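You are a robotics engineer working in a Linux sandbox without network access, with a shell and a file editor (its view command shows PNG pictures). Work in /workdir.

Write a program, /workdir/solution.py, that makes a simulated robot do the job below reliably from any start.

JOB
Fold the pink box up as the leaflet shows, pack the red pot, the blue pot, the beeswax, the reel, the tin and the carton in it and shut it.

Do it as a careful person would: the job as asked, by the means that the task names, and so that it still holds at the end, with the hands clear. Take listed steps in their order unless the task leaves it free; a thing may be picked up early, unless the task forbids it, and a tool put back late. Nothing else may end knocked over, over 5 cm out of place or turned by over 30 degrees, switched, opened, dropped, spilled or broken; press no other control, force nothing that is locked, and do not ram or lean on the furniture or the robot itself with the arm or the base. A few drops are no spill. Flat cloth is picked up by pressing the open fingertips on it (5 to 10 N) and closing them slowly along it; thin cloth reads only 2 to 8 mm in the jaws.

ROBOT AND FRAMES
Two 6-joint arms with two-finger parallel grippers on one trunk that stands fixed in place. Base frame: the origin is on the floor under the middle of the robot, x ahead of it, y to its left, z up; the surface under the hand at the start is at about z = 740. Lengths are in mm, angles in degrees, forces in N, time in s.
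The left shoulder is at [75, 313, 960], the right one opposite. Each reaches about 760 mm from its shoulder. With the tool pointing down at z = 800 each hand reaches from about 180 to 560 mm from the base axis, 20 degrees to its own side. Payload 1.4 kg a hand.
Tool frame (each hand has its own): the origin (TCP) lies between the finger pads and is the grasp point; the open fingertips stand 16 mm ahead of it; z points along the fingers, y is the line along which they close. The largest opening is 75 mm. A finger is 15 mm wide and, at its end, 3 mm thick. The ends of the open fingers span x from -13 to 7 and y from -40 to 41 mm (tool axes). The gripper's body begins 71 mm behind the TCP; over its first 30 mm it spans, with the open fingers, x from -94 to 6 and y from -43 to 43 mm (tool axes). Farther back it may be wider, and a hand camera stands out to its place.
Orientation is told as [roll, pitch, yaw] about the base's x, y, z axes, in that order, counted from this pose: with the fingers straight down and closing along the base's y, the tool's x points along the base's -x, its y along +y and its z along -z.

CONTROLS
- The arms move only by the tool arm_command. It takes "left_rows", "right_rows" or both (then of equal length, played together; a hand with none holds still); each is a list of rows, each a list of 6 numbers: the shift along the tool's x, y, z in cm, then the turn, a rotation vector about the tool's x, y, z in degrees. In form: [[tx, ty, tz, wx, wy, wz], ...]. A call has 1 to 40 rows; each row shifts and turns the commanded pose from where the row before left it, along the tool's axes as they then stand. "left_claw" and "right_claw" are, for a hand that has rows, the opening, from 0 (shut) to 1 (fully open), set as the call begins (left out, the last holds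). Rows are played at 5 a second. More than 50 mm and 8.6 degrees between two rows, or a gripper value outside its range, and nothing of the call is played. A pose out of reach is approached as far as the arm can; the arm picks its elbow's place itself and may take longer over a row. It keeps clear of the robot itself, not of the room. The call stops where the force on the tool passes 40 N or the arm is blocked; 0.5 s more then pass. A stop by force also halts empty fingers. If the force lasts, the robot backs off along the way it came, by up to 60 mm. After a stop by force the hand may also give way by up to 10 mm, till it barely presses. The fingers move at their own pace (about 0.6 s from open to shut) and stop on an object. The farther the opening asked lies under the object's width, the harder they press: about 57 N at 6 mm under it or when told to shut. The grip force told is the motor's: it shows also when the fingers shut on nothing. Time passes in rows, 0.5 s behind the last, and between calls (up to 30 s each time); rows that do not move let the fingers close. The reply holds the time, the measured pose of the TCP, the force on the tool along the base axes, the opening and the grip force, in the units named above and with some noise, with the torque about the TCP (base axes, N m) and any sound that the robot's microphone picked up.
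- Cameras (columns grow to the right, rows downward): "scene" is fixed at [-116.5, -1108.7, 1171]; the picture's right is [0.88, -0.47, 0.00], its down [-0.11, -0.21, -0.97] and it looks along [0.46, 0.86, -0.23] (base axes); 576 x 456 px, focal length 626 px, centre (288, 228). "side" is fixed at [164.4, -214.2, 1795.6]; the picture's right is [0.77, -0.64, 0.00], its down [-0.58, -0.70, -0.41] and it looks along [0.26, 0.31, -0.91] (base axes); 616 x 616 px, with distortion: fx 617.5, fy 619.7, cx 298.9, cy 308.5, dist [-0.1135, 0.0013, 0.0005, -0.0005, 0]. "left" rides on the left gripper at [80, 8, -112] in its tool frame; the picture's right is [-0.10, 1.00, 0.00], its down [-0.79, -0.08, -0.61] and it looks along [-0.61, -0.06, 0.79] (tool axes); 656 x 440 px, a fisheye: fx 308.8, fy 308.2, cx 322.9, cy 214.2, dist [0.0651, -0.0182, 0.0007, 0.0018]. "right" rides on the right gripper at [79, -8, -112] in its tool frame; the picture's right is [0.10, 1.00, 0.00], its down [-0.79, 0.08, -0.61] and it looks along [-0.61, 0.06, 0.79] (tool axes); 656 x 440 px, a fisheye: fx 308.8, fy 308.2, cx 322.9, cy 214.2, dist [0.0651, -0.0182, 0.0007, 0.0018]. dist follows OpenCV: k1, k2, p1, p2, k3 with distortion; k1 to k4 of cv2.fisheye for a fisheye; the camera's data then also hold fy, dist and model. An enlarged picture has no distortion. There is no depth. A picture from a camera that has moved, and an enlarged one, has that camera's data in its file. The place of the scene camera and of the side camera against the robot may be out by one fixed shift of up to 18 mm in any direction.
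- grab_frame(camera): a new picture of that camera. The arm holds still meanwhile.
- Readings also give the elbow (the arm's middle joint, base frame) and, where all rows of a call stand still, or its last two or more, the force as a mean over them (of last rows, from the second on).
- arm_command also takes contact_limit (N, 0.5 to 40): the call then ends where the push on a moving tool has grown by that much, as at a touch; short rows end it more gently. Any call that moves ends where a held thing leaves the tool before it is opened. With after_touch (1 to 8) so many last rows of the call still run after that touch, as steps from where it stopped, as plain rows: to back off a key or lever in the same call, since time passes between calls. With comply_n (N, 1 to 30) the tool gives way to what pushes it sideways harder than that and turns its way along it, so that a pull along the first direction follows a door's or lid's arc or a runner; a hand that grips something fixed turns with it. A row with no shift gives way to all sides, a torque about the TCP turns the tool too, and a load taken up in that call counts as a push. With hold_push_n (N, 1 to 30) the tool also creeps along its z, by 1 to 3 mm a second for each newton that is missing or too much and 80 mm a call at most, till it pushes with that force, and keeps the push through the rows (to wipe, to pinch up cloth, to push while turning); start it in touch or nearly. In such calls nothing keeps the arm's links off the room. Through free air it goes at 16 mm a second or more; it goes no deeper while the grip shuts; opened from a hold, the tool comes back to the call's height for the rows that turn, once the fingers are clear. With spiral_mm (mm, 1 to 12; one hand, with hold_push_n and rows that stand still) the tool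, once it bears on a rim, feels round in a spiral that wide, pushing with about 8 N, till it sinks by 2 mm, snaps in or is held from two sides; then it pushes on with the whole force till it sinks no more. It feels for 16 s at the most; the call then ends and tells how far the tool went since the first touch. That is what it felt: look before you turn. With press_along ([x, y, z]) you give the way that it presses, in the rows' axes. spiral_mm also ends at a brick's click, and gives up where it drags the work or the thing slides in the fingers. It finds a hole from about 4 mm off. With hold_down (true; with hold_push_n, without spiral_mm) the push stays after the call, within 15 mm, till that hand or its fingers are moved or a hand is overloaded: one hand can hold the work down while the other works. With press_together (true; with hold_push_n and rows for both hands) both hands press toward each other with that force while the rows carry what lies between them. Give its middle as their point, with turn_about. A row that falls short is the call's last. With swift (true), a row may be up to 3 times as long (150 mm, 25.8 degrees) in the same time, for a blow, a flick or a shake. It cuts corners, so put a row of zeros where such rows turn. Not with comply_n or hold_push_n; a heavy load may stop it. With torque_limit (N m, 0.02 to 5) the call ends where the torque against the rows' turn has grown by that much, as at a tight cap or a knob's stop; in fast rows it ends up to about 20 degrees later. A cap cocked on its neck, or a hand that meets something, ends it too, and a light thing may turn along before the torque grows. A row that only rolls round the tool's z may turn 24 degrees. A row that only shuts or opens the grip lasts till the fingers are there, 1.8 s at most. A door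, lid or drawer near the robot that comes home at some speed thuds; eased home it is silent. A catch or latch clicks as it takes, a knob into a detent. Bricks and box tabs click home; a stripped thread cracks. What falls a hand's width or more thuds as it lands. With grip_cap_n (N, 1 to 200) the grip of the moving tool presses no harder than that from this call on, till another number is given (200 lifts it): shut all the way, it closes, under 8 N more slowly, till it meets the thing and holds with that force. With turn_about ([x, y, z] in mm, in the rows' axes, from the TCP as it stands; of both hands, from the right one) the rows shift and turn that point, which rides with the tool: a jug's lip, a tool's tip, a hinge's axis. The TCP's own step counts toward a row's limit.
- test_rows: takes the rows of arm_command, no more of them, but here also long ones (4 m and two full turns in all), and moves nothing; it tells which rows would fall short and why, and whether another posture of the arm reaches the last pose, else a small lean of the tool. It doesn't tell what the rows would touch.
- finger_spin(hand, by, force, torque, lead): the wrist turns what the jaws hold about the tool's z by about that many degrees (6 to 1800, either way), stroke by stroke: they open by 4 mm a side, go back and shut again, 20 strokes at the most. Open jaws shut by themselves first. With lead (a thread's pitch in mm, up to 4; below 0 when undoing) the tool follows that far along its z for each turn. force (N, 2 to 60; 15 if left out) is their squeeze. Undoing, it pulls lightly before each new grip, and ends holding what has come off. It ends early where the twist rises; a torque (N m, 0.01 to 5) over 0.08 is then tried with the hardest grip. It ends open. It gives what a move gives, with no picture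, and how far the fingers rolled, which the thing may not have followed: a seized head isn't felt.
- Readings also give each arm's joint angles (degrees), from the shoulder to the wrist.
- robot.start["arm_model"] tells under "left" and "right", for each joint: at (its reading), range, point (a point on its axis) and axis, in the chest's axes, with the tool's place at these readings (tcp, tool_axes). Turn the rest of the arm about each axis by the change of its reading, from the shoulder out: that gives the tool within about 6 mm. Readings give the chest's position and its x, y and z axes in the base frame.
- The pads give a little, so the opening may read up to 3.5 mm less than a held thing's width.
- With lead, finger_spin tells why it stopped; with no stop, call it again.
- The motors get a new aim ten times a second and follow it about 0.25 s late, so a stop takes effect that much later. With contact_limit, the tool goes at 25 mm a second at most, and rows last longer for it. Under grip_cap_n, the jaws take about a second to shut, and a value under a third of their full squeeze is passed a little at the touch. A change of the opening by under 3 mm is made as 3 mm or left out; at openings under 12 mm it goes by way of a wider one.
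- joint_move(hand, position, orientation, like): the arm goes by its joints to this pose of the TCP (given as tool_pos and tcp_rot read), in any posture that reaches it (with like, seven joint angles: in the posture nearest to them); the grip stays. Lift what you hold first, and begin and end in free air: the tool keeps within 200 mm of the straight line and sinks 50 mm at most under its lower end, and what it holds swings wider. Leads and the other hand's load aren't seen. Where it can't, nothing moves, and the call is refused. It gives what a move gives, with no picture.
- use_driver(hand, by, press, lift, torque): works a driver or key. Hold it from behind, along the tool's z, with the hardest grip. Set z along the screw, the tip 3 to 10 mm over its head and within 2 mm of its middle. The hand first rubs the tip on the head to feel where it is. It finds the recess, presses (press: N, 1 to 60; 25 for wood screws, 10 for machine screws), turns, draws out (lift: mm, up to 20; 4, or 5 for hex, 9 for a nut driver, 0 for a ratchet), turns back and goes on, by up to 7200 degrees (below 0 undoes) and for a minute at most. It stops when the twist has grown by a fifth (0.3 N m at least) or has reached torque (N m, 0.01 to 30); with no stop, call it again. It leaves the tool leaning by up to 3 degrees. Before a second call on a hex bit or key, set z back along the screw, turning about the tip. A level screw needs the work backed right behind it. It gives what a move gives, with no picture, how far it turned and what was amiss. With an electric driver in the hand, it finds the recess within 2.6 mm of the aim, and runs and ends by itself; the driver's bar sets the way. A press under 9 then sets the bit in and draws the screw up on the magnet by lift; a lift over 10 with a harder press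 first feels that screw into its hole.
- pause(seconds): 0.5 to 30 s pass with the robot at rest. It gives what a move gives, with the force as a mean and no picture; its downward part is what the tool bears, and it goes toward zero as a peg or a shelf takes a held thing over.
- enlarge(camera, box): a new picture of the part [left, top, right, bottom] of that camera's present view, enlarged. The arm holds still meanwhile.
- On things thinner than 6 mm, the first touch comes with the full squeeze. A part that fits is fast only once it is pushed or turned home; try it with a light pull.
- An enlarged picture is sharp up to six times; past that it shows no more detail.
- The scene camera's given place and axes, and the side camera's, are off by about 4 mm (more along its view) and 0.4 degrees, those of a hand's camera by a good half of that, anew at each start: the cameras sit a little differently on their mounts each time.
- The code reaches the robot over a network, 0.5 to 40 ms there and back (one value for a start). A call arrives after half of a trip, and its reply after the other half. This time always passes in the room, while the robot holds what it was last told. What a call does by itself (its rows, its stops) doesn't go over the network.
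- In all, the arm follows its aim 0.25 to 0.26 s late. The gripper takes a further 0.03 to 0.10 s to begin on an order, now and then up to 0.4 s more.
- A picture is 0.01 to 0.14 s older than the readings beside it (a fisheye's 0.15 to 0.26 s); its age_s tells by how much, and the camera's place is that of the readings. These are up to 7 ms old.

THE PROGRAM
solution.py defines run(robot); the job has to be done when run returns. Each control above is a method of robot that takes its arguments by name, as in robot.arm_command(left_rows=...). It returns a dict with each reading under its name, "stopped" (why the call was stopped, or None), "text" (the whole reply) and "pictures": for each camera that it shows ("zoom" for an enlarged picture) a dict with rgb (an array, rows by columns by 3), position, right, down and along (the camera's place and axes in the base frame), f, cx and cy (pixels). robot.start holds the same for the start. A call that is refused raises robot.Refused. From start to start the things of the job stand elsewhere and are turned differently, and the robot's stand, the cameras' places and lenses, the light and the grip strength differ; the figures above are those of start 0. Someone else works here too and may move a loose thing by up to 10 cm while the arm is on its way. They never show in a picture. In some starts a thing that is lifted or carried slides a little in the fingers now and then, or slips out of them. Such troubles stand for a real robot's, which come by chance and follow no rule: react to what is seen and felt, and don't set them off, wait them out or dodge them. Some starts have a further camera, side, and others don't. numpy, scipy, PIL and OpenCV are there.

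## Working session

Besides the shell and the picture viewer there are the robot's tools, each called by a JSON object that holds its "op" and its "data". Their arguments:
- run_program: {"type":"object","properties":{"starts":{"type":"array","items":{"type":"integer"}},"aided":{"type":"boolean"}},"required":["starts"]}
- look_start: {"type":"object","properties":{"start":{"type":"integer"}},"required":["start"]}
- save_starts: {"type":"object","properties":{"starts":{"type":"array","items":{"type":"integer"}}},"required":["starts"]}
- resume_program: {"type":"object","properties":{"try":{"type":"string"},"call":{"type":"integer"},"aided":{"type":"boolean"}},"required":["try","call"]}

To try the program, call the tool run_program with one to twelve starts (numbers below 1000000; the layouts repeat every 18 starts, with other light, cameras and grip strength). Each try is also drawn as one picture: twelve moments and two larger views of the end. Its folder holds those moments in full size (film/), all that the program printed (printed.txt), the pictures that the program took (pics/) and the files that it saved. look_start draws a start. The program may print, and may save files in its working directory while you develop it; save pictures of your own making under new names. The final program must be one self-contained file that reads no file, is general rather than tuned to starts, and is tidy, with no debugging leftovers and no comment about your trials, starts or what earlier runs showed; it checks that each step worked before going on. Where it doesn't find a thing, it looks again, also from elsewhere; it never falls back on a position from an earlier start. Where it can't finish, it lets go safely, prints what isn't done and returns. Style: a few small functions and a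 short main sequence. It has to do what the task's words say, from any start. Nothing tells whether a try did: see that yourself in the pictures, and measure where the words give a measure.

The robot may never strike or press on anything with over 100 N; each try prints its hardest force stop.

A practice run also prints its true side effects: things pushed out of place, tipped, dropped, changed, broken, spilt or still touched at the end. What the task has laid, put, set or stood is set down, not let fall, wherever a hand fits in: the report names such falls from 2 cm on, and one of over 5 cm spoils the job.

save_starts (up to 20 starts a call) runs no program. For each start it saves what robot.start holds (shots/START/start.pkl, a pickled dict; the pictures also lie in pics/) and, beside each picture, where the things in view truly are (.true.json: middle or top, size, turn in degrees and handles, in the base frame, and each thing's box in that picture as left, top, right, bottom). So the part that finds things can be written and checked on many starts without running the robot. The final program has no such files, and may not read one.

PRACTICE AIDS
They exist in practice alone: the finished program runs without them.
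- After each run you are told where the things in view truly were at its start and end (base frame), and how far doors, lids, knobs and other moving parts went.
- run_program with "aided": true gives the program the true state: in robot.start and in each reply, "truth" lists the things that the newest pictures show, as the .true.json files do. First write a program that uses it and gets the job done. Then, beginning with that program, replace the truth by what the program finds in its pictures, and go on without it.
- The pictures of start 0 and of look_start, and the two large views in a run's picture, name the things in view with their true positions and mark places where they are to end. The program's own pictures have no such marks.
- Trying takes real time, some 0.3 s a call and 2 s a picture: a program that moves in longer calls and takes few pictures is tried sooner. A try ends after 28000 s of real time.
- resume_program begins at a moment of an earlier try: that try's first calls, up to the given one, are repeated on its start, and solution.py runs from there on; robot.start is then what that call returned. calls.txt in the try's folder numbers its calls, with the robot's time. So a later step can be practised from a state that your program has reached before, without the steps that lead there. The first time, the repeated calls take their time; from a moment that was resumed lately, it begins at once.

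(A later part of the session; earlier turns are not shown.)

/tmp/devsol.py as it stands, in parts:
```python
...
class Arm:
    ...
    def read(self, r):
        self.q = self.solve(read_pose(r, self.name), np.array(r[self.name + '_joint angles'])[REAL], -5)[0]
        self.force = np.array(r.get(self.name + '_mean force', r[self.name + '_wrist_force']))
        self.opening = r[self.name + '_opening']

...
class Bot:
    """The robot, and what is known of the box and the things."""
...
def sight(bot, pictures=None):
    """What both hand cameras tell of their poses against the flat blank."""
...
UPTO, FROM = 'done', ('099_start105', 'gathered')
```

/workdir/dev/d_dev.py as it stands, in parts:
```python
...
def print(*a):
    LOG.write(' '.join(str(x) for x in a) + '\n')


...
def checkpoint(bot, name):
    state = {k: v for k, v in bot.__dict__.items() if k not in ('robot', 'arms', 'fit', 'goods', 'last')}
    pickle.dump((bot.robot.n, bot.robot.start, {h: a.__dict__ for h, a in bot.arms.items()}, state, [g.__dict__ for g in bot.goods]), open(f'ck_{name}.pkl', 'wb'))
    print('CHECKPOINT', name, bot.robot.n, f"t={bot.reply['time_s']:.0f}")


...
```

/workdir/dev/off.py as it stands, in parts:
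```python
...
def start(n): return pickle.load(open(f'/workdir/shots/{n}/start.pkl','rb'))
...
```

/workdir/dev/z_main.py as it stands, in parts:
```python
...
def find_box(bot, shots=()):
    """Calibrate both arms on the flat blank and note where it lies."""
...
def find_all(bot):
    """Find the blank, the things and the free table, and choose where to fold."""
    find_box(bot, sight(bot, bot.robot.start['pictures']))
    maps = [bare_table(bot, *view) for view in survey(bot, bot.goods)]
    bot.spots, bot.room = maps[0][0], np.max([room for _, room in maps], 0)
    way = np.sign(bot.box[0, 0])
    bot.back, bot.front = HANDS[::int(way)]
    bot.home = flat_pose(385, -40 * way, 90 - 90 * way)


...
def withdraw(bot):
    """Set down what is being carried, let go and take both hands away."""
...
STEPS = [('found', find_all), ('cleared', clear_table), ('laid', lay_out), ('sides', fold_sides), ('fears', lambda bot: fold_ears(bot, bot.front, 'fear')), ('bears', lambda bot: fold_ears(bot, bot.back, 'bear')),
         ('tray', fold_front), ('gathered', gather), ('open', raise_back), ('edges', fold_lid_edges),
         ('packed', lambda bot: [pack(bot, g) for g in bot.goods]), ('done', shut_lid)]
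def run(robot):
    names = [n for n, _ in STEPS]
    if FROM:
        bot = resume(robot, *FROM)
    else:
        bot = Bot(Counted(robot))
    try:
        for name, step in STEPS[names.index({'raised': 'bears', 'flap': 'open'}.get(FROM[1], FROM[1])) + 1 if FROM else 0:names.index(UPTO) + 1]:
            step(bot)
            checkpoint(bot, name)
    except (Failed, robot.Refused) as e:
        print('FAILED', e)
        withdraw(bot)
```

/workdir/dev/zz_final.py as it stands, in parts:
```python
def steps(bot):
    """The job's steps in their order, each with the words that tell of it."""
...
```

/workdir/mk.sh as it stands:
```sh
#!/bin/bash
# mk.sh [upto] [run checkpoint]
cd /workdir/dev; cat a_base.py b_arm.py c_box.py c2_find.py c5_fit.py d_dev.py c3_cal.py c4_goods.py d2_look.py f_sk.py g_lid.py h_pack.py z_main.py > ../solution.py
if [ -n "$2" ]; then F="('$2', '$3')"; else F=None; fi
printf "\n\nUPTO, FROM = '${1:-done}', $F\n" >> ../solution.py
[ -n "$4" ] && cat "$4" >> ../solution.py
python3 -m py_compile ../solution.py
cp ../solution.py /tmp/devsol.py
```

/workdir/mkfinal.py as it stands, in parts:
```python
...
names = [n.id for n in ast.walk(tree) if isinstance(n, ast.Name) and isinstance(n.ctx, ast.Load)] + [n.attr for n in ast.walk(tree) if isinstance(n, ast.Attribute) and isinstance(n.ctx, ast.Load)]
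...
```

```bash
cd /workdir && cat dev/g_lid.py dev/d_dev.py dev/off.py; ls -la xp; cat dev/c3_cal.py dev/d2_look.py dev/c2_find.py
```

```text
# The back wall and the lid

def grip_front(bot):
    """Hold the box by its front wall."""
    h = bot.front
    at = lambda z, f=0: finger(bot, np.array([0, -78.5, z]), V, UP, near(bot), 0, -f * UP)
    reach(bot, h, at(100), 28)
    move(bot, h, [at(60), at(27)], step=15)
    move(bot, h, at(27), 0, hold=3)
    move(bot, h, at(27, 6))
    bot.held = h, at(27, 6)[1]
    report(bot, 'gripped', bot.box, [h])


def free_front(bot):
    h = bot.front
    at = lambda z: finger(bot, np.array([0, -78.5, z]), V, UP, near(bot))
    bot.held = None
    move(bot, h, at(27), 28, hold=2)
    move(bot, h, [at(62), finger(bot, np.array([0, -140, 70]), V, turned(UP, -V, 20), near(bot))], step=20)


def steer(bot, goals, more, tries=3):
    """Go to waypoints against loads that are only roughly known; `more` gathers the push that makes up the lag."""
    for _ in range(tries):
        bot.go(step=8, **{h: (T, push + more[h]) for h, (T, push) in goals.items()})
        late = [bot.arms[h] for h, (T, _) in goals.items() if gap(bot.arms[h].now, T)[0] > 1.8]
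        for arm in late:
            push = more[arm.name] + 0.7 * np.linalg.solve(arm.give(arm.aim), arm.aim - arm.q)
            more[arm.name] = push * min(1, 30 / gap(arm.command(arm.aim, 0, push), arm.chain(arm.aim)[0])[0])
        if not late:
            break
    report(bot, f'  steer {_}', bot.box, list(goals))


def on_lid(back, lid, s, off=0.0):
    """The point s along the lid and off its outside, at these angles of the back wall and the lid."""
    return apply(panel_poses({'back': back, 'lid': lid})['lid'], [0, 129.5 + s, -off])


def behind_lid(bot, tip, slope, f=0.0):
    """A waypoint for the shut fingers that push the lid up from below, the lid standing at slope."""
    side = turned(V, near(bot), np.clip(95 - slope, 0, 20))
    return finger(bot, tip, side, turned(UP, side, np.clip(150 - slope, 0, 62)), near(bot), 0, f * turned(UP, -V, slope))


def lid_path(bot, slope=0):
    """Waypoints that push the lid up from the slope it has."""
    steps = ((24, 14, 140), (36, 21, 130), (48, 27, 125), (60, 32, 115), (70, 36, 100), (82, 34, 75))
    return [behind_lid(bot, on_lid(b, l, s), b + l, b / 40) for b, l, s in steps if b + l > slope]


def push_lid(bot):
    """Push the lid up from behind, and the back wall with it. To get under a low lid, the tray is tipped forward."""
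    h, back, lid, grip = bot.back, bot.angles['back'], bot.angles['lid'], bot.arms[bot.front].goal
    low, longer = on_lid(back, lid, 153)[2] < 60, 30 * (bot.angles['flap'] < 30)
    tipped = [about(apply(bot.box, -83 * V), a * bot.box[:3, 0]) @ grip for a in (0, 8, 16, 24)]
    if low:
        move(bot, bot.front, tipped, hold=1)
        report(bot, 'tipped', bot.box)
        back, lid = 20, 0
    reach(bot, h, behind_lid(bot, np.array([0, 335 + longer, 110]), 0), 0)
    move(bot, h, [behind_lid(bot, on_lid(back, lid, s, 18), back + lid) for s in (195 + longer, 125)], step=12)
    if low:
        report(bot, 'under', bot.box)
        move(bot, bot.front, tipped[::-1] + [(grip, bot.held[1])])
        report(bot, 'set down', bot.box)
    move(bot, h, lid_path(bot, back + lid), step=12, hold=1)
    report(bot, 'upright', bot.box)


def raise_back(bot):
    """While one hand holds the front wall, the other folds the back wall up, till it keeps the lid off the table."""
    for _ in range(4):
        park(bot, bot.back)
        look(bot, bot.front, 0, ['back lid'], near(bot), 230)
        look(bot, bot.front, -20, [])
        if bot.angles['back'] > 25:
            bot.hands = [bot.front]
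            return
        grip_front(bot)
        push_lid(bot)
        down = [T for T, _ in lid_path(bot)[-2:0:-1]]
        move(bot, bot.back, down + [behind_lid(bot, np.array([0, 320, 110]), 40)], step=15)
        park(bot, bot.back)
        free_front(bot)
    raise Failed('the back wall does not stand')


def lay_on_lid(bot):
    """Press the lid down and hold it, so that the table backs it; the tray tips up meanwhile."""
    back, lid = bot.angles['back'], bot.angles['lid']
    arc = [on_lid(back, lid, 12, -70)] + [on_lid(back * t, lid * t, 12, -off) for t, off in ((1, 12), (1, 3), (0.7, 3), (0.45, 3))]
    hold(bot, bot.front, 142, arc=arc)
    bot.angles.update(back=0.0, lid=0.0)


def set_upright(bot):
    """Lift the lid by its flap till the box stands on its tray again."""
    def at(back, lift=0):
        T = panel_poses({'back': back, 'lid': back / 12, 'flap': bot.angles['flap']})['flap']
        return finger(bot, apply(T, [0, 300 + lift, CARD / 2]), T[:3, 2], turned(T[:3, 1], near(bot), 14), near(bot))[0]

    h = bot.back
    reach(bot, h, at(0, 50), 26)
    move(bot, h, at(0), step=15)
    move(bot, h, at(0), 0, hold=3)
    report(bot, 'flap held', bot.box, [h])
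    let_go(bot, bot.front)
    report(bot, 'let go', bot.box, [h])
    move(bot, h, [at(back) for back in range(4, 37, 4)], step=15, hold=1)
    report(bot, 'lifted', bot.box, [h])
    move(bot, h, at(36), 26, hold=2)
    move(bot, h, at(36, 55), step=20)
    report(bot, 'freed', bot.box, [h])
    bot.angles.update(back=36.0, lid=3.0)


def fold_lid_edges(bot):
    """Fold the lid's wings and its flap."""
    h = bot.back
    check = lambda: look(bot, h, 265, ['wing+', 'wing-'])
    lay_on_lid(bot)
    check()
    for s in -near(bot)[0] * np.array([1, -1]):
        c = Crease(named('wing', s), h, (72.2 * s, 235), s * U, 40, V, 44, (0, 12) if s == near(bot)[0] else (5, 0))
        crease(bot, c, check, 88, 163, 12, 18)
    c = Crease('flap', h, (14 * near(bot)[0], 283), V, 39.6, near(bot), 38)
    crease(bot, c, lambda: look(bot, h, 300, ['flap'], near(bot)), 48, 112, 0)
    checkpoint(bot, 'flap')
    set_upright(bot)
    raise_back(bot)


def astride(bot, slope, back, press=2.5, stop=0.0, off=0.0):
    """A waypoint with one finger on the lid and the other behind the back wall."""
    heel = apply(panel_poses({'back': back})['back'], [0, 81.5 + 39, 0])
    toe = min((on_lid(back, slope - back, s) for s in range(55, 90)), key=lambda p: abs(np.linalg.norm(p - heel) - 76))
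    line = unit(toe - heel)
    up = np.cross(line, U)
    return finger(bot, heel + off * up, line, up, near(bot), -37.5, press * turned(UP, -V, slope) - stop * V)


def ahead(bot, v, z, force=(0, 0, 0), lean=42):
    """A waypoint for the shut fingers that lean in from the front."""
    return finger(bot, np.array([0, v, z]), V, turned(UP, -V, lean), near(bot), 0, force)


def lag(bot, h, way):
    """How far the hand stands behind this waypoint, along the box."""
    return (apply(bot.arms[h].now, TIP * UP) - apply(way[0], TIP * UP)) @ bot.box[:3, 1]


def clamp(bot, steps):
    """Clamp the box between the two hands; gives the back hand's shift against the model."""
    front = lambda f: ahead(bot, -85.2, 30, f * V)
    move(bot, bot.front, [ahead(bot, -140, 35), front(0.7)], 0, step=15)
    for slope, back, f, off in steps:
        way = astride(bot, slope, back, 2.4, f, off)
        bot.go(step=8, hold=1, **{bot.back: way, bot.front: front(f + 0.7)}, **claw(bot.back, 75))
        report(bot, 'clamp', bot.box)
    bot.box = bot.box @ pose(lag(bot, bot.front, front(0)) * V)
    return pose(lag(bot, bot.back, astride(bot, slope, back)) * bot.box[:3, 1])


def tuck_flap(bot, shift, deeper):
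    """Lead the flap down behind the front wall while the other hand lowers the lid; False if the lid sticks."""
    h, guide, box, more = bot.back, bot.front, bot.box, dict.fromkeys(HANDS, NO_PUSH)

    def backing(slope, press=2.6, stop=0.0):
        T, push = astride(bot, slope, 90, press, stop)
        return shift @ box @ inv(bot.box) @ T, push

    steer(bot, {h: backing(154), guide: ahead(bot, -91, 30)}, more)
    move(bot, guide, [ahead(bot, -135, 35), ahead(bot, -125, 97, lean=-3)], step=15)
    easy = bot.arms[h].force[2]
    for slope, v, z, lean, f in ((154, -106, 97, -3, 0), (155, -94, 94, -3, 1), (155, -85, 91, 0, 2), (155, -77, 87, 10, 3), (156, -70, 81, 22, 3.5),
                                 (159, -69, 74, 32, 3.5), (163, -69, 66, 40, 3), (167, -71, 58, 42, 3), (170, -73, 55, 42, 2.5), (173, -82, 60, 42, 0)):
        tip = ahead(bot, v + deeper * (v > -75), z + 1.5 * deeper, f * V, lean)
        steer(bot, {h: backing(slope, 2.6 + 0.3 * f * (slope < 158), 0.9 * f), guide: tip}, more)
        bot.box = box @ pose(lag(bot, h, backing(slope)) * V)
        stuck = bot.arms[h].now[2, 3] > backing(slope)[0][2, 3] + 7 or bot.arms[h].force[2] > easy + 6
        if stuck:
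            move(bot, h, backing(152), step=8)
            break
    move(bot, guide, [ahead(bot, -130, 85), ahead(bot, -150, 115)], step=15)
    report(bot, 'left', bot.box)
    return not stuck


def flap_juts(bot):
    """How far the flap shows beyond the line of the front wall's foot, which is taken from the wall's bare end."""
    h = bot.front
    reach(bot, h, finger(bot, np.array([0, -112, 110]), V, turned(UP, near(bot), 8), near(bot)), 75, hold=2)
    pic = bot.picture(h)
    keep(bot, 'flap', h, pic)
    X, rgb = overhead(pic, pose(TABLE * UP) @ inv(bot.box) @ bot.arms[h].eye(), (0, -85), 95, 0.5)
    u, card = X[:, 0, 0] * near(bot)[0], cv2.morphologyEx(np.uint8(pink(rgb)), cv2.MORPH_OPEN, np.ones((3, 3)))[:, 90:]
    edge, end = card.argmax(1) * 0.5, u[card[:, :130].any(1)].max()
    middle = np.abs(u - end + 80) < 35
    line = np.polyval(np.polyfit(u[middle], edge[middle], 1), u)
    print('   juts', keep.n, np.median((edge - line)[np.abs(u - end + 9) < 5]))
    return np.median((edge - line)[np.abs(u - end + 9) < 5])


def shut_lid(bot):
    """Bring the lid over, tuck its flap in, press it home and see that it stays."""
    h = bot.back
    grip_front(bot)
    push_lid(bot)
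    free_front(bot)
    steps = ((135, 70, 0, 10), (135, 70, 0, 0), (142, 82, 1.5, 0), (148, 90, 3, 0), (154, 90, 3, 0))
    for deeper in (0, 2, 4, -1, 3):
        if tuck_flap(bot, clamp(bot, steps), deeper) and flap_juts(bot) < 3.5:
            break
        move(bot, h, astride(bot, 154, 86), step=8)
        steps = steps[-1:]
    else:
        raise Failed('the flap does not go in')
    for press, stop in ((7, 1), (11, 2)):
        move(bot, h, astride(bot, 181, 89, press, stop), hold=1)
        report(bot, f'push {press}', bot.box, [h])
    move(bot, h, [pose(bot.box[:3, :3] @ d) @ bot.arms[h].now for d in (3 * V + 4 * UP, 40 * V + 50 * UP, 150 * V + 90 * UP)], step=15)
    report(bot, 'off', bot.box, [h])
    park(bot, h)
    bot.angles.update(back=88, lid=93, flap=87)
    look(bot, bot.front, 0, ['lid'], near(bot), 230)
    if bot.angles['lid'] < 72:
        raise Failed('the lid does not stay shut')


import pickle, sys
np.set_printoptions(suppress=True, precision=2, linewidth=170)
LOG = open('log.txt', 'w', buffering=1)
SHORT = {'left side': 'side-', 'right side': 'side+', 'left front ear': 'fear-', 'right front ear': 'fear+', 'left back ear': 'bear-', 'right back ear': 'bear+',
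         'left lid wing': 'wing-', 'right lid wing': 'wing+', 'front wall': 'front', 'wall top': 'top', 'inner wall': 'inner', 'back wall': 'back', 'lid': 'lid', 'lid flap': 'flap'}


def print(*a):
    LOG.write(' '.join(str(x) for x in a) + '\n')


def truth(r):
    t = {x['name']: x for x in r.get('truth', [])}
    b = t.get('pink box')
    return (b and (*b['centre'], b['yaw'], b['tilt'])), {SHORT[k[9:]]: v['now'] for k, v in t.items() if k[9:] in SHORT}


def true_box(r):
    b = truth(r)[0]
    return flat_pose(b[0], b[1], b[3])


def tip_pose(p, yaw, lean=(0, 0), at=(0, 0, TIP)):
    """lean: where the fingers point, as degrees toward +x and +y."""
    R = rotv([lean[1], -lean[0], 0]) @ rpy(0, 0, yaw)
    return pose(np.asarray(p, float) - R @ at, R)


def rnd(x):
    return '(' + ','.join(f'{v:.0f}' for v in x) + ')'


def report(bot, tag, B, hands=HANDS):
    s = f'{tag}'
    for h in hands:
        a = bot.arms[h]
        n, g = apply(inv(B) @ a.now, [0, 0, TIP]), apply(inv(B) @ a.goal, [0, 0, TIP])
        s += f' {h[0]} {rnd(n)} d{rnd(n - g)} e{rnd(B[:3, :3].T @ vec(a.now[:3, :3] @ a.goal[:3, :3].T) * 10)} F{rnd(-B[:3, :3].T @ a.force)} o{a.opening:.1f} g{bot.reply[h + "_grip_force"]:.0f}'
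    b, ang = truth(bot.reply)
    old, bot.told = getattr(bot, 'told', {}), {**getattr(bot, 'told', {}), **ang}
    print(s, '|', b and [round(b[i]) for i in (0, 1, 2, 3)], ' '.join(f'{k}={v:.1f}' for k, v in sorted(ang.items()) if abs(v - old.get(k, 0)) > 1.5 or k in getattr(bot, 'watch', ())), *heard(bot))


def heard(bot):
    return [l for l in bot.reply["text"].splitlines() if "hear" in l or "click" in l]


def full(bot):
    a = truth(snap(bot, bot.box, 'scene', 45, (-65, -60, 35)))[1]
    a.update(truth(snap(bot, bot.box, 'side', 45, (65, -60, 35)))[1])
    print('      ', ' '.join(f'{k}={v:.1f}' for k, v in sorted(a.items()) if abs(v) > .5))


def snap(bot, B, cam='side', w=170, at=(0, 0, 20)):
    p = bot.robot.start['pictures'].get(cam) or bot.cams[cam]
    c = apply(inv(cam_pose(p)) @ B, at)
    q, r = project(p, c), w / c[2] * p['f']
    H, W = p['rgb'].shape[:2]
    return bot.robot.enlarge(camera=cam, box=[int(max(0, q[0] - r)), int(max(0, q[1] - r)), int(min(W, q[0] + r)), int(min(H, q[1] + r))])


def keep(bot, tag, h, pic, **more):
    arm = bot.arms[h]
    keep.n = getattr(keep, 'n', 0) + 1
    pickle.dump(dict(tag=tag, h=h, pic=pic, q=arm.q, C=arm.now @ arm.mount, opening=arm.opening, box=bot.box, angles=dict(getattr(bot, 'angles', {})),
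                     truth=bot.last.get('truth') if hasattr(bot, 'last') else None, **more), open(f'k{keep.n:03d}_{tag}.pkl', 'wb'))


class Counted:
    def __init__(self, robot, n=0, start=None):
        self.seen = {}
        self.r, self.n, self.start, self.Refused = robot, n, start or robot.start, robot.Refused

    def __getattr__(self, k):
        def call(**kw):
            self.n += 1
            r = getattr(self.r, k)(**kw)
            self.seen.update(truth(r)[1])
            return r
        return call


def checkpoint(bot, name):
    state = {k: v for k, v in bot.__dict__.items() if k not in ('robot', 'arms', 'fit', 'goods', 'last')}
    pickle.dump((bot.robot.n, bot.robot.start, {h: a.__dict__ for h, a in bot.arms.items()}, state, [g.__dict__ for g in bot.goods]), open(f'ck_{name}.pkl', 'wb'))
    print('CHECKPOINT', name, bot.robot.n, f"t={bot.reply['time_s']:.0f}")


def resume(robot, run, name):
    import glob
    n, start, arms, state, things = pickle.load(open(sorted(glob.glob(f'/workdir/runs/{run}*/ck_{name}.pkl'), key=len)[0], 'rb'))
    bot = Bot(Counted(robot, n, start))
    bot.__dict__.update(state)
    bot.goods = goods()
    for g, t in zip(bot.goods, things):
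        g.spot, g.yaw = t['spot'], t['yaw']
    for h in HANDS:
        bot.arms[h].__dict__.update({k: v for k, v in arms[h].items() if k != 'lo'})
    return bot
import pickle, json, sys, glob, builtins, os
os.chdir('/tmp')
exec(open('/tmp/devsol.py').read())
print = builtins.print
def start(n): return pickle.load(open(f'/workdir/shots/{n}/start.pkl','rb'))
def things(n):
    out={}
    for f in glob.glob(f'/workdir/shots/{n}/pics/*.true.json'):
        d=json.load(open(f))
        for t in (d if isinstance(d,list) else d.get('things',d)): out.setdefault(t['name'],t)
    return out
def kept(run,tag=''):
    return [dict(pickle.load(open(f,'rb')),file=f) for f in sorted(glob.glob(f'/workdir/runs/{run}/k[0-9]*{tag}.pkl'))]
def offbot(s):
    class R: start=s
    return Bot(R)
def hand_points(w=0):
    P=[]
    for s in (1,-1):
        for x,t,z in ((5.5,1.7,16),(-5.5,1.7,16),(6,5,0),(-15,5,0),(6,6.5,-10),(-26,6.5,-10),(6,15,-34),(-48,15,-34),(6,24,-52),(-94,10,-55)):
            P.append((x,s*(w/2+t),z))
        P+=[(x,s*43,z) for x in (8,-94,-45) for z in (-71,-88)]
    P+=[(-44+29*np.cos(a),29*np.sin(a),z) for a in np.arange(8)*np.pi/4 for z in (-110,-150,-195)]
    P+=[(88+a,b,-118+c) for a in (-16,16) for b in (-22,22) for c in (-16,16)]
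    return np.array(P,float)
def body(arm,q,w=0):
    """points with radii"""
    T,p,x=arm.chain(q)
    H=apply(T,hand_points(w))
    S=[(p[2]+t*(p[3]-p[2]),32) for t in np.linspace(0,1,7)]+[(p[4],35),(p[3],38)]
    return np.vstack([np.c_[H,np.zeros(len(H))],[[*a,r] for a,r in S]])
def plate_gap(S):
    d=np.c_[S[:,0]-170, np.abs(S[:,1])-425, np.maximum(S[:,2]-885,0*S[:,2]-1e3)]
    out=np.linalg.norm(np.maximum(d,0),axis=1)+np.minimum(d.max(1),0)
    return (out-S[:,3]).min()
def load(run,name):
    n, start, arms, state, things = pickle.load(open(f'/workdir/runs/{run}/ck_{name}.pkl', 'rb'))
    bot = offbot(start); bot.__dict__.update(state); bot.goods=goods(); bot.last={}
    for g,t in zip(bot.goods,things): g.spot,g.yaw=t['spot'],t['yaw']
    for h in HANDS: bot.arms[h].__dict__.update({k:v for k,v in arms[h].items() if k!='lo'})
    return bot
total 16
drwxr-xr-x  2 agent agent 4096 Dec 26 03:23 .
drwxr-xr-x 18 agent agent 4096 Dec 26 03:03 ..
-rw-r--r--  1 agent agent  384 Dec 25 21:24 lock0.py
-rw-r--r--  1 agent agent 2319 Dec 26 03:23 tip.py


# Calibration

# Stances to look from, for the left hand (the right one mirrors it): fingertips, yaw, and lean toward +x and +y.
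SURVEYS = [((420, 170, 980), 0, (22, 0)), ((340, 200, 990), 0, (0, 0)), ((440, 290, 960), 10, (30, 0)), ((400, 110, 975), -20, (20, 0))]
SIGHTS = [((300, 130, 880), -30, (0, 0)), ((290, 110, 810), -100, (0, -20)), ((420, 130, 800), 0, (20, 0)),
          ((430, 110, 860), -70, (15, -15)), ((350, 170, 810), -50, (25, 15))]
# How far joints, camera mount and the arm's seat may be from what is told.
DOUBT = [0.6, 0.8, 0.8, 2.5, 1.5, 2.5, 2, 2, 2, 0.25, 0.25, 0.25, 10, 3, 3, 0.5, 0.8, 0.1]


def stand(bot, stance, shift=0.0, **options):
    (x, y, z), yaw, (ahead, aside) = stance
    ends = {}
    for h, arm in bot.arms.items():
        R = rotv([arm.side * aside, -ahead, 0]) @ rpy(0, 0, arm.side * yaw)
        ends[h] = pose([x, arm.side * y + shift, z] - TIP * R[:, 2], R)
    bot.swing(**ends, hold=1, **options)
    for h in HANDS:
        bot.anchor(h)


def sight(bot, pictures=None):
    """What both hand cameras tell of their poses against the flat blank."""
    shots = []
    for h, arm in bot.arms.items():
        view, C = View(bot.balanced(h, pictures[h]) if pictures else bot.picture(h)), arm.eye()
        guesses = blank_guesses(view.pic, C) + [bot.box] * (bot.box is not None)
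        K, weight, good = max((fit_flat(view, inv(B) @ C) for B in guesses), key=lambda fit: fit[2])
        keep(bot, 'cal', h, view.pic, K=K, weight=weight, good=good)
        if good > 80:
            shots.append((h, arm.q, K, weight))
            B = C @ inv(K)
            bot.box = flat_pose(B[0, 3], B[1, 3], bearing(B[:, 0]))
    return shots


def calibrate(bot, sets):
    """Fit both arms and the blank's pose in each set of shots; gives the worst shot's misfit."""
    def misfit(x):
        for arm, y in zip(bot.arms.values(), x[:36].reshape(2, 18)):
            arm.offset, arm.mount = y[:6], arm.told_mount @ nudge(y[6:12])
            arm.seat = pose(y[12:15]) @ about(arm.points[0], y[15:])
        out = [x[:36] / np.tile(DOUBT, 2)]
        for shots, y in zip(sets, x[36:].reshape(-1, 3)):
            bot.box = flat_pose(*y)
            for h, q, K, weight in shots:
                D = inv(bot.box @ K) @ bot.arms[h].eye(q)
                out.append(weight @ np.r_[D[:3, 3], vec(D[:3, :3])])
        return np.concatenate(out)

    rough = [bot.arms[h].eye(q) @ inv(K) for h, q, K, _ in (shots[-1] for shots in sets)]
    fit = least_squares(misfit, np.r_[np.zeros(36), np.ravel([[*B[:2, 3], bearing(B[:, 0])] for B in rough])], x_scale='jac', max_nfev=8)
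    bot.fit = fit
    return np.linalg.norm(misfit(fit.x)[36:].reshape(-1, 6), axis=1).max()


def true_spot(bot, good):
    for t in bot.last.get('truth', []):
        if t['name'] == good.name and hasattr(bot, 'delta'):
            return apply(bot.delta, t['centre']).round(1), t['yaw'], t.get('tilt')


def told(bot, names, wrong):
    b, a = truth(bot.last)[0], dict(bot.robot.seen)
    if 'top' in a and 'inner' in a:
        a['roll'] = a['top'] + a['inner']
    print('   look', keep.n, f"t={bot.reply['time_s']:.0f} wrong={wrong:.3f}", rnd([*bot.box[:2, 3], bearing(bot.box[:, 0])]), b and rnd(b), ' '.join(f'{n}={bot.angles[n]:.1f}/{a.get(n, np.nan):.0f}' for n in names))


def overhead(pic, C, centre, half, cell, z=TABLE):
    """A square of the level z as the camera at C shows it, seen from above, and where the picture covers it."""
    s = np.arange(-half, half + cell / 2, cell)
    X = np.dstack([*np.meshgrid(centre[0] + s, centre[1] + s, indexing='ij'), np.full((len(s), len(s)), z)])
    c = apply(inv(C), X)
    q = (project(pic, c) - 0.5).astype(np.float32)
    rgb = cv2.remap(pic['rgb'], q[..., 0], q[..., 1], cv2.INTER_LINEAR).astype(np.float32)
    return X, rgb * (c[..., 2:] > 0)


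def pink(rgb):
    r, g, b = np.moveaxis(rgb, -1, 0)
    return (r + b - 2 * g > 0.25 * (rgb.mean(-1) + 8)) & (r > b + 10)


def blank_guesses(pic, C, cell=6):
    """The likeliest poses of the flat blank, one for each way round."""
    X, rgb = overhead(pic, C, (380, 0), 660, cell)
    evidence = np.where(pink(rgb), 1, -1.0 * (rgb.max(2) > 75)).astype(np.float32)
    n, found = 340 // cell, []
    for yaw in range(0, 360, 6):
        shape = np.zeros((2 * n + 1, 2 * n + 1), np.float32)
        for panel in PANELS.values():
            cv2.fillPoly(shape, [np.round((np.array(panel[3]) @ rotv([0, 0, yaw])[:2, :2].T)[:, ::-1] / cell + n).astype(np.int32)], 1)
        score = cv2.filter2D(evidence, -1, shape, borderType=cv2.BORDER_CONSTANT)
        found.append((score.max(), yaw, X.reshape(-1, 3)[score.argmax()]))
    best = max(found, key=lambda f: f[0])
    other = max((f for f in found if cos(f[1] - best[1]) < 0), key=lambda f: f[0])
    return [flat_pose(*f[2][:2], f[1]) for f in (best, other)]
```

```bash
cd /workdir && cat xp/tip.py; ls -t runs | head -20; cat mkfinal.py
```

```text
def tip_over(bot, good, goal, turn):
    h = bot.front
    clasp = next(clasps(bot, good, [h], (46,)), None) or next(clasps(bot, good, [h], (39, 32, 25)))
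    if not good.round:
        clasp = next(c for c in clasps(bot, good, [h], (46, 39, 32, 25)) if c.width == 50)
    sight_good(bot, good, clasp)
    move(bot, h, clasp.at(good.spot, 10, 45), clasp.width + 20, step=25)
    move(bot, h, [clasp.at(good.spot, 0, 25), clasp.at(good.spot)], step=12, hold=1)
    move(bot, h, clasp.at(good.spot), 0, hold=5, grip_cap_n=25)
    move(bot, h, clasp.at(good.spot, 70), step=20)
    goal = np.array(goal, float)
    way = homeward(bot, h, goal) + turn
    T = clasp.at(goal, 0, 0, way)
    c = np.array([*goal, TABLE + good.height / 2])
    axis = np.cross(heading(way), UP)
    for a in (80, 75, 70, 66):
        end = lambda z: pose((good.half[1] - good.height / 2 + z) * UP) @ about(c, a * axis) @ T
        if reaches(bot, h, end(2), 3.5) and reaches(bot, h, end(40), 3.5):
            break
    print(good.name, clasp.lean, a, way)
    move(bot, h, ferry(bot, h, clasp.at(goal, 70, 0, way)), step=25)
    move(bot, h, [end(40), end(10), end(2)], step=10, hold=1)
    move(bot, h, end(2), clasp.width + 14, hold=2, grip_cap_n=200)
    move(bot, h, [end(40), clasp.at(goal, 90, 0, way)], step=15)
    good.spot = goal
    good.lies = way
    print('LIES', good.name, goal, way)


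def shoot(bot, good):
    h = bot.front
    for turn, lift, back in ((0, 90, 35), (0, 55, 35), (50, 70, 35), (-50, 70, 35), (0, 40, 110)):
        T = Clasp(good, h, homeward(bot, h, good.spot) + turn, 25).at(good.spot + [15, -10], lift, back)
        if reaches(bot, h, T, 3.5):
            reach(bot, h, T, 75, hold=1)
            keep(bot, 'lying', h, bot.picture(h), name=good.name)


def run(robot):
    bot = resume(robot, *FROM)
    bot.last = robot.start
    park(bot, bot.back)
    G = bot.goods
    for good, goal, turn in ((G[5], (330, -390), 0), (G[1], (300, -290), 20), (G[0], (330, -200), -30), (G[3], (410, -190), 0), (G[2], (410, -290), 35), (G[4], (420, -390), -20)):
        try:
            tip_over(bot, good, goal, turn)
            shoot(bot, good)
        except (Failed, StopIteration) as e:
            print('FAILED', good.name, e)
            withdraw(bot)
    park(bot, bot.front)
    checkpoint(bot, 'tipped')
113_start105
112_start110
111_start110
110_start110
109_start110
108_start110
107_start110
106_start110
105_start110
104_start110
103_start110
102_start110
101_start110
100_start110
099_start105
099_start110
098_start111
098_start108
098_start106
098_start113
"""Builds the tidy solution.py from dev/."""
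import ast, io, re, sys, tokenize
WIDTH = 120
src = ''.join(open(f'/workdir/dev/{n}.py').read() for n in 'a_base b_arm c_box c2_find c5_fit c3_cal c4_goods f_sk g_lid h_pack z_main'.split())
src = src[:src.index('STEPS = [')] + open('/workdir/dev/zz_final.py').read()
src = src.replace("""        self.last = self.robot.grab_frame(camera=h)
        return self.balanced(h, self.last['pictures'][h])""", """        return self.balanced(h, self.robot.grab_frame(camera=h)['pictures'][h])""")
DEV = re.compile(r"\s*(report\(|checkpoint\(|keep\(|told\(|print\(f?'   |if lean: print|if stop or short: print|print\('calibrated'|if truth\(|bot\.fit = fit|.*  # dev$)")
lines = [l for l in src.split('\n') if not DEV.match(l)]
src = '\n'.join(lines)
before = ast.dump(ast.parse(src))


def scan(text):
    """Break candidates in one logical line: (index, stack of open brackets' indices, kind)."""
    stack, out, i, quote = [], [], 0, None
    while i < len(text):
        c = text[i]
        if quote:
            quote = None if c == quote else quote
        elif c in '\'"':
            quote = c
        elif c == '#':
            break
        elif c in '([{':
            stack.append(i)
        elif c in ')]}':
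            stack.pop()
        elif c == ' ' and stack and text[i - 1] not in ' \n' and text[i + 1] != ' ':
            rest = text[i + 1:]
            kind = (0 if re.match(r'for ', rest) else 1 if text[i - 1] == ',' and not re.search(r'(for|lambda) [\w, ()]*$', text[stack[-1]:i]) else
                    1.5 if re.match(r'(if|else|and|or) ', rest) else 2.2 if re.match(r'[-+&|] ', rest) else 2.8 if re.match(r'[*@/] ', rest) else None)
            if kind is not None:
                out.append((i, list(stack), kind))
        i += 1
    return out


def wrap(text):
    """Re-breaks a logical line, aligned with the opening brackets."""
    for _ in range(12):
        rows = text.split('\n')
        long = next((k for k, r in enumerate(rows) if len(r) > WIDTH), None)
        if long is None:
            return text
        a = sum(len(r) + 1 for r in rows[:long])
        b = a + len(rows[long])
        best = None
        for i, stack, kind in scan(text):
            if a < i < b and i - a <= WIDTH:
                col = stack[-1] - (text.rfind('\n', 0, stack[-1]) + 1) + 1
                left = col + b - i - 1
                if col >= i - a - 4:
                    continue
                cost = 3 * len(stack) + kind + (left > WIDTH) * 3.5 + (WIDTH - (i - a)) / 60 + (b - i < 16) * 1.2
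                if best is None or cost < best[0]:
                    best = cost, i, col
        if best is None:
            return text
        text = text[:best[1]] + '\n' + ' ' * best[2] + text[best[1] + 1:]
    return text


lines, out, at = src.split('\n'), [], 0
first = None
for t in tokenize.generate_tokens(io.StringIO(src).readline):
    if first is None and t.type not in (tokenize.NL, tokenize.COMMENT, tokenize.INDENT, tokenize.DEDENT, tokenize.ENDMARKER):
        first = t.start[0] - 1
    if t.type == tokenize.NEWLINE:
        text = '\n'.join(lines[first:t.end[0]])
        out += lines[at:first] + [text if '"""' in text else wrap(text)]
        at, first = t.end[0], None
src = '\n'.join(out + lines[at:])
assert ast.dump(ast.parse(src)) == before
src = re.sub(r'\n{4,}', '\n\n\n', src)
src = re.sub(r'\n\n\n# (Geometry|The arms|The box\'s shape.*|Calibration|The things to pack.*|Moves about.*|Folding|The back wall and.*|The lid.*|Moving the things|The job)\n\n',
             lambda m: '\n\n\n# ' + f'--- {m[1]} '.ljust(WIDTH - 2, '-') + '\n\n', src)
open(sys.argv[1] if len(sys.argv) > 1 else '/workdir/solution.py', 'w').write(src.rstrip() + '\n')
for k, l in enumerate(src.split('\n')):
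    if len(l) > WIDTH:
        print('LONG', k + 1, len(l), l.strip()[:200])
tree = ast.parse(src)
names = [n.id for n in ast.walk(tree) if isinstance(n, ast.Name) and isinstance(n.ctx, ast.Load)] + [n.attr for n in ast.walk(tree) if isinstance(n, ast.Attribute) and isinstance(n.ctx, ast.Load)]
for n in ast.walk(tree):
    if isinstance(n, (ast.FunctionDef, ast.ClassDef)) and n.name not in names and n.name not in ('run', '__init__'):
        print('UNUSED def', n.name)
    if isinstance(n, ast.FunctionDef):
        loads = {m.id for m in ast.walk(n) if isinstance(m, ast.Name) and isinstance(m.ctx, ast.Load)}
        for v in {m.id for m in ast.walk(n) if isinstance(m, ast.Name) and isinstance(m.ctx, ast.Store)} | {a.arg for a in n.args.args}:
            if v not in loads and v not in ('_', 'self'):
                print('UNUSED', v, 'in', n.name)
import builtins
defined = set(dir(builtins)) | {n.id for n in ast.walk(tree) if isinstance(n, ast.Name) and isinstance(n.ctx, ast.Store)} | {n.name for n in ast.walk(tree) if isinstance(n, (ast.FunctionDef, ast.ClassDef, ast.ExceptHandler))} | {n.arg for n in ast.walk(tree) if isinstance(n, ast.arg)} | {(n.asname or n.name) for n in ast.walk(tree) if isinstance(n, ast.alias)}
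print('undefined:', {n.id for n in ast.walk(tree) if isinstance(n, ast.Name)} - defined, 'lines', src.count('\n'))
```

```bash
cd /workdir && python3 - <<'E'
import re
p='dev/zz_final.py'; s=open(p).read()
s=s[:s.index('def run(robot):')]+'''def run(robot):
    """Take the steps in turn. One that fails is begun anew, but for the last, which may leave the box half shut."""
    bot = Bot(robot)
    todo, setbacks = steps(bot), 0
    while todo:
        try:
            todo[0][1]()
            todo.pop(0)
        except (Failed, robot.Refused, ValueError, IndexError, TypeError) as error:
            withdraw(bot)
            setbacks += 1
            if setbacks > 2 or len(todo) == 1:
                print(f'Stopped: {error}. Not done: ' + ', '.join(words for words, _ in todo) + '.')
                return
    print('The box is folded, packed and shut.')
'''
open(p,'w').write(s)
p='dev/z_main.py'; s=open(p).read()
s=s.replace("""    find_box(bot, sight(bot, bot.robot.start['pictures']))
""","""    find_box(bot, sight(bot, bot.reply['pictures']) if bot.reply is bot.robot.start else [])
""")
s=s[:s.index('    try:\n        for name, step in STEPS')]+'''    todo, setbacks = STEPS[names.index({'raised': 'bears', 'flap': 'open'}.get(FROM[1], FROM[1])) + 1 if FROM else 0:names.index(UPTO) + 1], 0
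    while todo:
        try:
            todo[0][1](bot)
            checkpoint(bot, todo.pop(0)[0])
        except (Failed, robot.Refused) as e:
            print('FAILED', e)
            withdraw(bot)
            setbacks += 1
            if setbacks > 2 or len(todo) == 1:
                return
'''
open(p,'w').write(s)
E
./mk.sh && python3 mkfinal.py /tmp/fin.py; cat sm.py; cat dev/c_box.py dev/c5_fit.py
```

```text
undefined: set() lines 1813
import sys,re,glob
# sm.py run : one line per start
for d in sorted(glob.glob(f'/workdir/runs/{sys.argv[1]}_*'),key=lambda d:int(d.split('start')[1])):
    L=open(d+'/log.txt').read().splitlines(); out=[]; n=0; st=0
    for l in L:
        if l.startswith('   look') or l.startswith('calibrated'): n+=1
        if 'stop:' in l and 'left the tool' not in l: st+=1
        if l.startswith('CHECKPOINT'):
            w=l.split()
            if w[1] not in ('raised','wings','cleared'): out.append(f'{w[1]}:{w[2]}/{n}'+('!'*st)); n=st=0
        if 'juts' in l: out.append('j%.1f'%float(l.split()[-1]))
        if l.startswith('FAILED'): out.append(l)
    last=[l for l in L if l.startswith('   look')][-1:]
    print(d.split('/')[-1],' '.join(out),'|',last[0][8:] if last else '')


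# The box's shape, and how it is found in a picture

CARD = 3.0  # its thickness


def mirrored(half):
    return half + [(-u, v) for u, v in half[::-1]]


def blank():
    """The blank's panels: parent, a point on the crease, its axis, the outline and the outline's creased sides.

    'fear' and 'bear' are the side walls' front and back ears; + and - tell on which side of U a panel lies.
    """
    panels = {
        'base': (None, (0, 0), (1, 0), mirrored([(76.5, 81.5), (76.5, -81.5)]), {0, 1, 2, 3}),
        'front': ('base', (0, -81.5), (-1, 0), mirrored([(78, -81.5), (78, -129.5)]), {1, 3}),
        'top': ('front', (0, -129.5), (-1, 0), mirrored([(73.4, -129.5), (73.4, -135.5)]), {1, 3}),
        'inner': ('top', (0, -135.5), (-1, 0), mirrored([(73.2, -135.5), (71, -182.7), (57.5, -182.7), (57.5, -185.7), (26, -185.7), (26, -182.7)]), {11}),
        'back': ('base', (0, 81.5), (1, 0), mirrored([(76.5, 129.5), (76.5, 81.5)]), {1, 3}),
        'lid': ('back', (0, 129.5), (1, 0), mirrored([(72.2, 283), (72.2, 129.5)]), {0, 1, 2, 3}),
        'flap': ('lid', (0, 283), (1, 0), mirrored([(55.7, 322.6), (67.5, 283)]), {1}),
    }
    for s, n in ((1, '+'), (-1, '-')):
        for name, parent, point, axis, outline, creased in (
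                ('side', 'base', (76.5, 0), (0, -s), [(76.5, 78.7), (124.3, 78.7), (124.3, -78.5), (76.5, -78.5)], {0, 2, 3}),
                ('fear', 'side' + n, (0, -78.5), (-1, 0), [(79.7, -78.5), (122.7, -78.5), (122.7, -118.7), (112.8, -138), (79.7, -138)], {0}),
                ('bear', 'side' + n, (0, 78.7), (1, 0), [(79.7, 78.7), (122.7, 78.7), (122.7, 113.6), (112.6, 134), (79.7, 134)], {0}),
                ('wing', 'lid', (72.2, 0), (0, -s), [(72.2, 276), (112.2, 261), (112.2, 180.4), (106.4, 168), (98, 155), (89.6, 144), (83, 139), (72.2, 136.7)], {7})):
            panels[name + n] = (parent, (s * point[0], point[1]), axis, [(s * u, v) for u, v in outline], creased)
    return panels


PANELS = blank()
NAMES = list(PANELS)
TRAY = np.array(list(product((-90, 90), (-60, 100), (0, 120))), float)  # the room it takes while it is tipped
SLOTS = [[(s * 23.8, -72.9), (s * 60.3, -72.9), (s * 60.3, -77.5), (s * 23.8, -77.5)] for s in (1, -1)]


def panel_poses(angles):
    """Where each panel is; 'roll' is shared by the two creases round the front wall's top."""
    out, angles = {'base': np.eye(4)}, dict(angles, top=angles.get('roll', 0) / 2, inner=angles.get('roll', 0) / 2)
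    for n, (parent, point, axis, _, _) in PANELS.items():
        if parent:
            out[n] = out[parent] @ about(np.array([*point, CARD / 2]), np.array([*axis, 0]) * angles.get(n, 0.0))
    return out


def cut_edges(spacing=4.0):
    """Points on the cut edges of the flat blank, with outward normals and their panel's number."""
    out = []
    shapes = [(i, p[3], p[4], 1) for i, p in enumerate(PANELS.values())] + [(0, s, (), -1) for s in SLOTS]
    for i, outline, creased, sign in shapes:
        P = np.array(outline, float)
        sign *= np.sign(cv2.contourArea(P.astype(np.float32), True))
        for j, (a, b) in enumerate(zip(P, np.roll(P, -1, 0))):
            length = np.linalg.norm(b - a)
            if j not in creased and length > 4:
                t, k = (b - a) / length, max(1, int((length - 2) / spacing))
                out += [[*(a + t * (1 + (m + 0.5) / k * (length - 2))), sign * t[1], -sign * t[0], i] for m in range(k)]
    out = np.array(out)
    zero = np.zeros((len(out), 1))
    return np.hstack([out[:, :2], zero]), np.hstack([out[:, 2:4], zero]), out[:, 4].astype(int)


EDGE_P, EDGE_N, EDGE_PANEL = cut_edges()


def inside(outline, P):
    A = np.array(outline, float)
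    B = np.roll(A, -1, 0)
    x, y = P[:, :1], P[:, 1:2]
    cross = ((A[:, 1] > y) != (B[:, 1] > y)) & (x < A[:, 0] + (y - A[:, 1]) * (B[:, 0] - A[:, 0]) / (B[:, 1] - A[:, 1] + 1e-9))
    return cross.sum(1) % 2 == 1


class View:
    """A picture made ready for finding the border of pink card."""

    def __init__(self, pic):
        self.pic = pic
        f = pic['rgb'].astype(np.float32)
        self.pink = np.dstack([f[..., 0] + f[..., 2] - 2 * f[..., 1], f.mean(2)])
        self.smooth = cv2.GaussianBlur(f, (0, 0), 1.5)
        dark = ((self.smooth.max(2) < 75) & (np.ptp(self.smooth, axis=2) < 22)).astype(np.uint8)
        self.dark = cv2.dilate(cv2.morphologyEx(dark, cv2.MORPH_OPEN, np.ones((9, 9), np.uint8)), np.ones((9, 9), np.uint8))

    def hide(self, points):
        """Disregard what a thing with these corners, in the camera's frame, covers."""
        cv2.fillConvexPoly(self.dark, cv2.convexHull(np.int32(np.clip(project(self.pic, points), -3000, 3000))), 1)

    def border(self, q, n, reach):
        """Where the pink ends along the normals n through the pixels q, and which of these finds are good."""
        s = np.arange(-reach - 3, reach + 3.01, 0.5)
        g = (q[:, None] + n[:, None] * s[None, :, None] - 0.5).astype(np.float32)
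        m, light = cv2.remap(self.pink, g[..., 0], g[..., 1], cv2.INTER_LINEAR).transpose(2, 0, 1)
        d = np.zeros_like(m)
        d[:, 2:-2] = m[:, :-4] + m[:, 1:-3] - m[:, 3:-1] - m[:, 4:]
        score = d * (np.roll(m / (light + 8), 5, 1) > 0.2) * np.exp(-0.5 * (s / reach) ** 2)
        i, k = np.arange(len(q)), score[:, 6:-6].argmax(1) + 6
        w = np.maximum(np.stack([d[i, k + j] for j in range(-3, 4)], 1) - 0.3 * d[i, k][:, None], 0)
        found = q + n * (s[k] + 0.5 * (w @ np.arange(-3, 4)) / (w.sum(1) + 1e-6))[:, None]
        ok = (score[i, k] > 0.45 * np.maximum(m[i, k - 5], 15)) & self.free(found)
        return found, ok

    def free(self, q):
        H, W = self.dark.shape
        ok = (q[:, 0] > 4) & (q[:, 0] < W - 4) & (q[:, 1] > 4) & (q[:, 1] < H - 4)
        ok[ok] = self.dark[q[ok, 1].astype(int), q[ok, 0].astype(int)] == 0
        return ok

    def match(self, C, angles, reach):
        """Edge points of the model (C: the camera in the box's frame) paired with pixels."""
        poses = panel_poses(angles)
        T = np.array([poses[n] for n in NAMES])
        eye = np.array([apply(inv(t), C[:3, 3]) for t in T])
        P = EDGE_P + np.outer(eye[EDGE_PANEL, 2] > CARD / 2, [0, 0, CARD])
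        X, N = place(T, P, EDGE_PANEL), np.einsum('nij,nj->ni', T[EDGE_PANEL, :3, :3], EDGE_N)
        sight = eye[EDGE_PANEL] - P
        seen = np.abs(sight[:, 2]) > 0.1 * np.linalg.norm(sight, axis=1)
        for i, n in enumerate(NAMES):
            L = apply(inv(T[i]), X)
            t = (CARD / 2 - L[:, 2]) / (eye[i, 2] - L[:, 2])
            seen &= ~((t > 0) & (t < 1) & (EDGE_PANEL != i) & inside(PANELS[n][3], L + t[:, None] * (eye[i] - L)))
        K = inv(C)
        q = project(self.pic, apply(K, X))
        seen &= self.free(q) & (apply(K, X)[:, 2] > 10)
        k = np.flatnonzero(seen)
        if not len(k):
            return P[k], k, q[k], q[k], k
        t = project(self.pic, apply(K, X[k] + np.cross(N[k], T[EDGE_PANEL[k], :3, 2]))) - q[k]
        n = t[:, ::-1] * [-1, 1] / np.linalg.norm(t, axis=1)[:, None]
        n *= np.sign(((project(self.pic, apply(K, X[k] + N[k])) - q[k]) * n).sum(1))[:, None]
        found, ok = self.border(q[k], n, reach)
        return P[k][ok], EDGE_PANEL[k][ok], found[ok], n[ok], EDGE_PANEL[k]

    def misfit(self, C, T, matched):
        P, panel, found, n, _ = matched
        return ((project(self.pic, apply(inv(C), place(T, P, panel))) - found) * n).sum(1)


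def place(T, P, panel):
    return np.einsum('nij,nj->ni', T[panel, :3, :3], P) + T[panel, :3, 3]


def stack(angles):
    poses = panel_poses(angles)
    return np.array([poses[n] for n in NAMES])


def nudge(x):
    return pose(x[:3], rotv(x[3:6]))


def fit_flat(view, C):
    """Refine the camera's pose against the flat blank; also gives its weight and how many edge points bear it out."""
    T = stack({})
    for reach in (40, 30, 20, 12, 8, 5, 3, 3):
        m = view.match(C, {}, reach)
        s = least_squares(lambda x: np.r_[view.misfit(C @ nudge(x), T, m), x / [6, 6, 6, 4, 4, 4] * reach / 8],
                          np.zeros(6), loss='cauchy', f_scale=max(0.5, reach / 6), max_nfev=12)
        C = C @ nudge(s.x)
    good = int((np.abs(s.fun[:-6]) < 1).sum())
    spread = 9 * np.linalg.inv(s.jac.T @ s.jac) + np.diag([0.5, 0.5, 0.5, 0.15, 0.15, 0.15]) ** 2
    return C, np.linalg.inv(np.linalg.cholesky(spread)), good * (good > 0.6 * len(m[4]))


# The angles that each crease can have.
SPANS = {'side': (-2, 110), 'fear': (-70, 130), 'bear': (-70, 130), 'wing': (-2, 125), 'flap': (-2, 110),
         'front': (-2, 100), 'roll': (-2, 185), 'back': (-2, 95), 'lid': (-10, 100)}


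def rings(spacing=14):
    """The panels' outlines in short steps: each one's ends, outward normal, whether it is a crease, and panel."""
    out = []
    for i, (_, _, _, corners, creased) in enumerate(PANELS.values()):
        P = np.c_[corners, np.zeros(len(corners))]
        sign = np.sign(cv2.contourArea(np.float32(corners), True))
        for j, (a, b) in enumerate(zip(P, np.roll(P, -1, 0))):
            steps = np.linspace(a, b, 2 + int(np.linalg.norm(b - a) / spacing))
            out += [(p, q, sign * np.cross(unit(b - a), UP), j in creased, i) for p, q in zip(steps, steps[1:])]
    return map(np.array, zip(*out))


RING_A, RING_B, RING_N, RING_CREASE, RING_PANEL = rings()
MIDDLES = np.array([RING_A[RING_PANEL == i].mean(0) for i in range(len(NAMES))])


def render(pic, C, angles):
    """Where the camera at C, in the box's frame, would see pink; the card's cut edges aren't pink."""
    T, image = stack(angles), np.zeros(pic['rgb'].shape[:2], np.uint8)
    middles = place(T, MIDDLES, np.arange(len(T)))
    eyes = np.einsum('nji,nj->ni', T[:, :3, :3], C[:3, 3] - T[:, :3, 3])
    corners = np.stack([place(inv(C) @ T, P, RING_PANEL) for P in (RING_A, RING_A + CARD * UP, RING_B + CARD * UP, RING_B)], 1)
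    quads = np.int32(8 * np.clip(project(pic, corners) - 0.5, -3000, 3000))
    facing = ((eyes[RING_PANEL] - RING_A) * RING_N).sum(1) > 0
    for i in np.lexsort((-np.linalg.norm(middles - C[:3, 3], axis=1), middles[:, 2] > 6)):
        mine = RING_PANEL == i
        cv2.fillPoly(image, [quads[mine, int(eyes[i, 2] > CARD / 2)]], 1, shift=3)
        for value in (1, 0):
            cv2.fillPoly(image, list(quads[mine & facing & (RING_CREASE == value)]), value, shift=3)
    return image


def rough_fit(view, C, angles, groups):
    """The camera's pose and the grouped angles that account best for the picture's pink, and the share left wrong."""
    signs = np.float32(pink(view.pic['rgb'].astype(np.float32)) * 2 - 1)
    evidence = cv2.GaussianBlur(signs * (1 - view.dark), (0, 0), 1.2)
    score = lambda state: float(np.vdot(evidence, render(view.pic, *state)))
    slide = lambda state, x: (pose([x[0], x[1], 0], rotv([0, 0, x[2]])) @ state[0], state[1])
    state = C, dict(angles)
    for steps in ((8, 4), (16, 4, 2, 1), (2, 1)):
        for group in groups:
            state = scan(score, state, group, steps[-1] == 4)
        for step in steps:
            for _ in range(12):
                best = max([state] + [slide(state, s * x) for x in np.diag([step, step, step / 2]) for s in (1, -1)], key=score)
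                if best is state:
                    break
                state = best
    drawn = evidence[render(view.pic, *state) > 0]
    return (*state, (np.sum(drawn < -0.5) + 500) / (np.sum(drawn > 0.5) + 500))


def scan(score, state, group, wide):
    """The best angles for one or two creases that hang together."""
    spans = [SPANS[n.strip('+-')] for n in group]
    bent = lambda values: (state[0], {**state[1], **dict(zip(group, values))})
    if wide and len(group) > 1:
        state = max([state, *map(bent, product(*(np.arange(*span, step) for span, step in zip(spans, (5, 12)))))], key=score)
    for name, span in zip(group, spans):
        state = max([state] + [(state[0], {**state[1], name: a}) for a in np.arange(*span, 3.0)], key=score)
    return state


def fine_fit(view, C, angles, names):
    """Refine the camera's pose and the named angles on the card's edges."""
    def state(x):
        bent = {**angles, **{n: angles[n] + a for n, a in zip(names, x[7:])}}
        return pose(x[:3], rotv([0, 0, x[5]])) @ C @ nudge([0, 0, 0, *x[3:5], x[6]]), bent

    x, doubt = np.zeros(7 + len(names)), np.array([3, 3, 0.4, 0.08, 0.08, 2, 0.08] + [4] * len(names))
    for reach in (8, 5, 3, 3):
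        m = view.match(*state(x), reach)
        misfit = lambda x: np.r_[view.misfit(state(x)[0], stack(state(x)[1]), m), x / doubt * 0.5]
        x = least_squares(misfit, x, loss='cauchy', f_scale=max(0.7, reach / 5), max_nfev=8).x
    return state(x)
```

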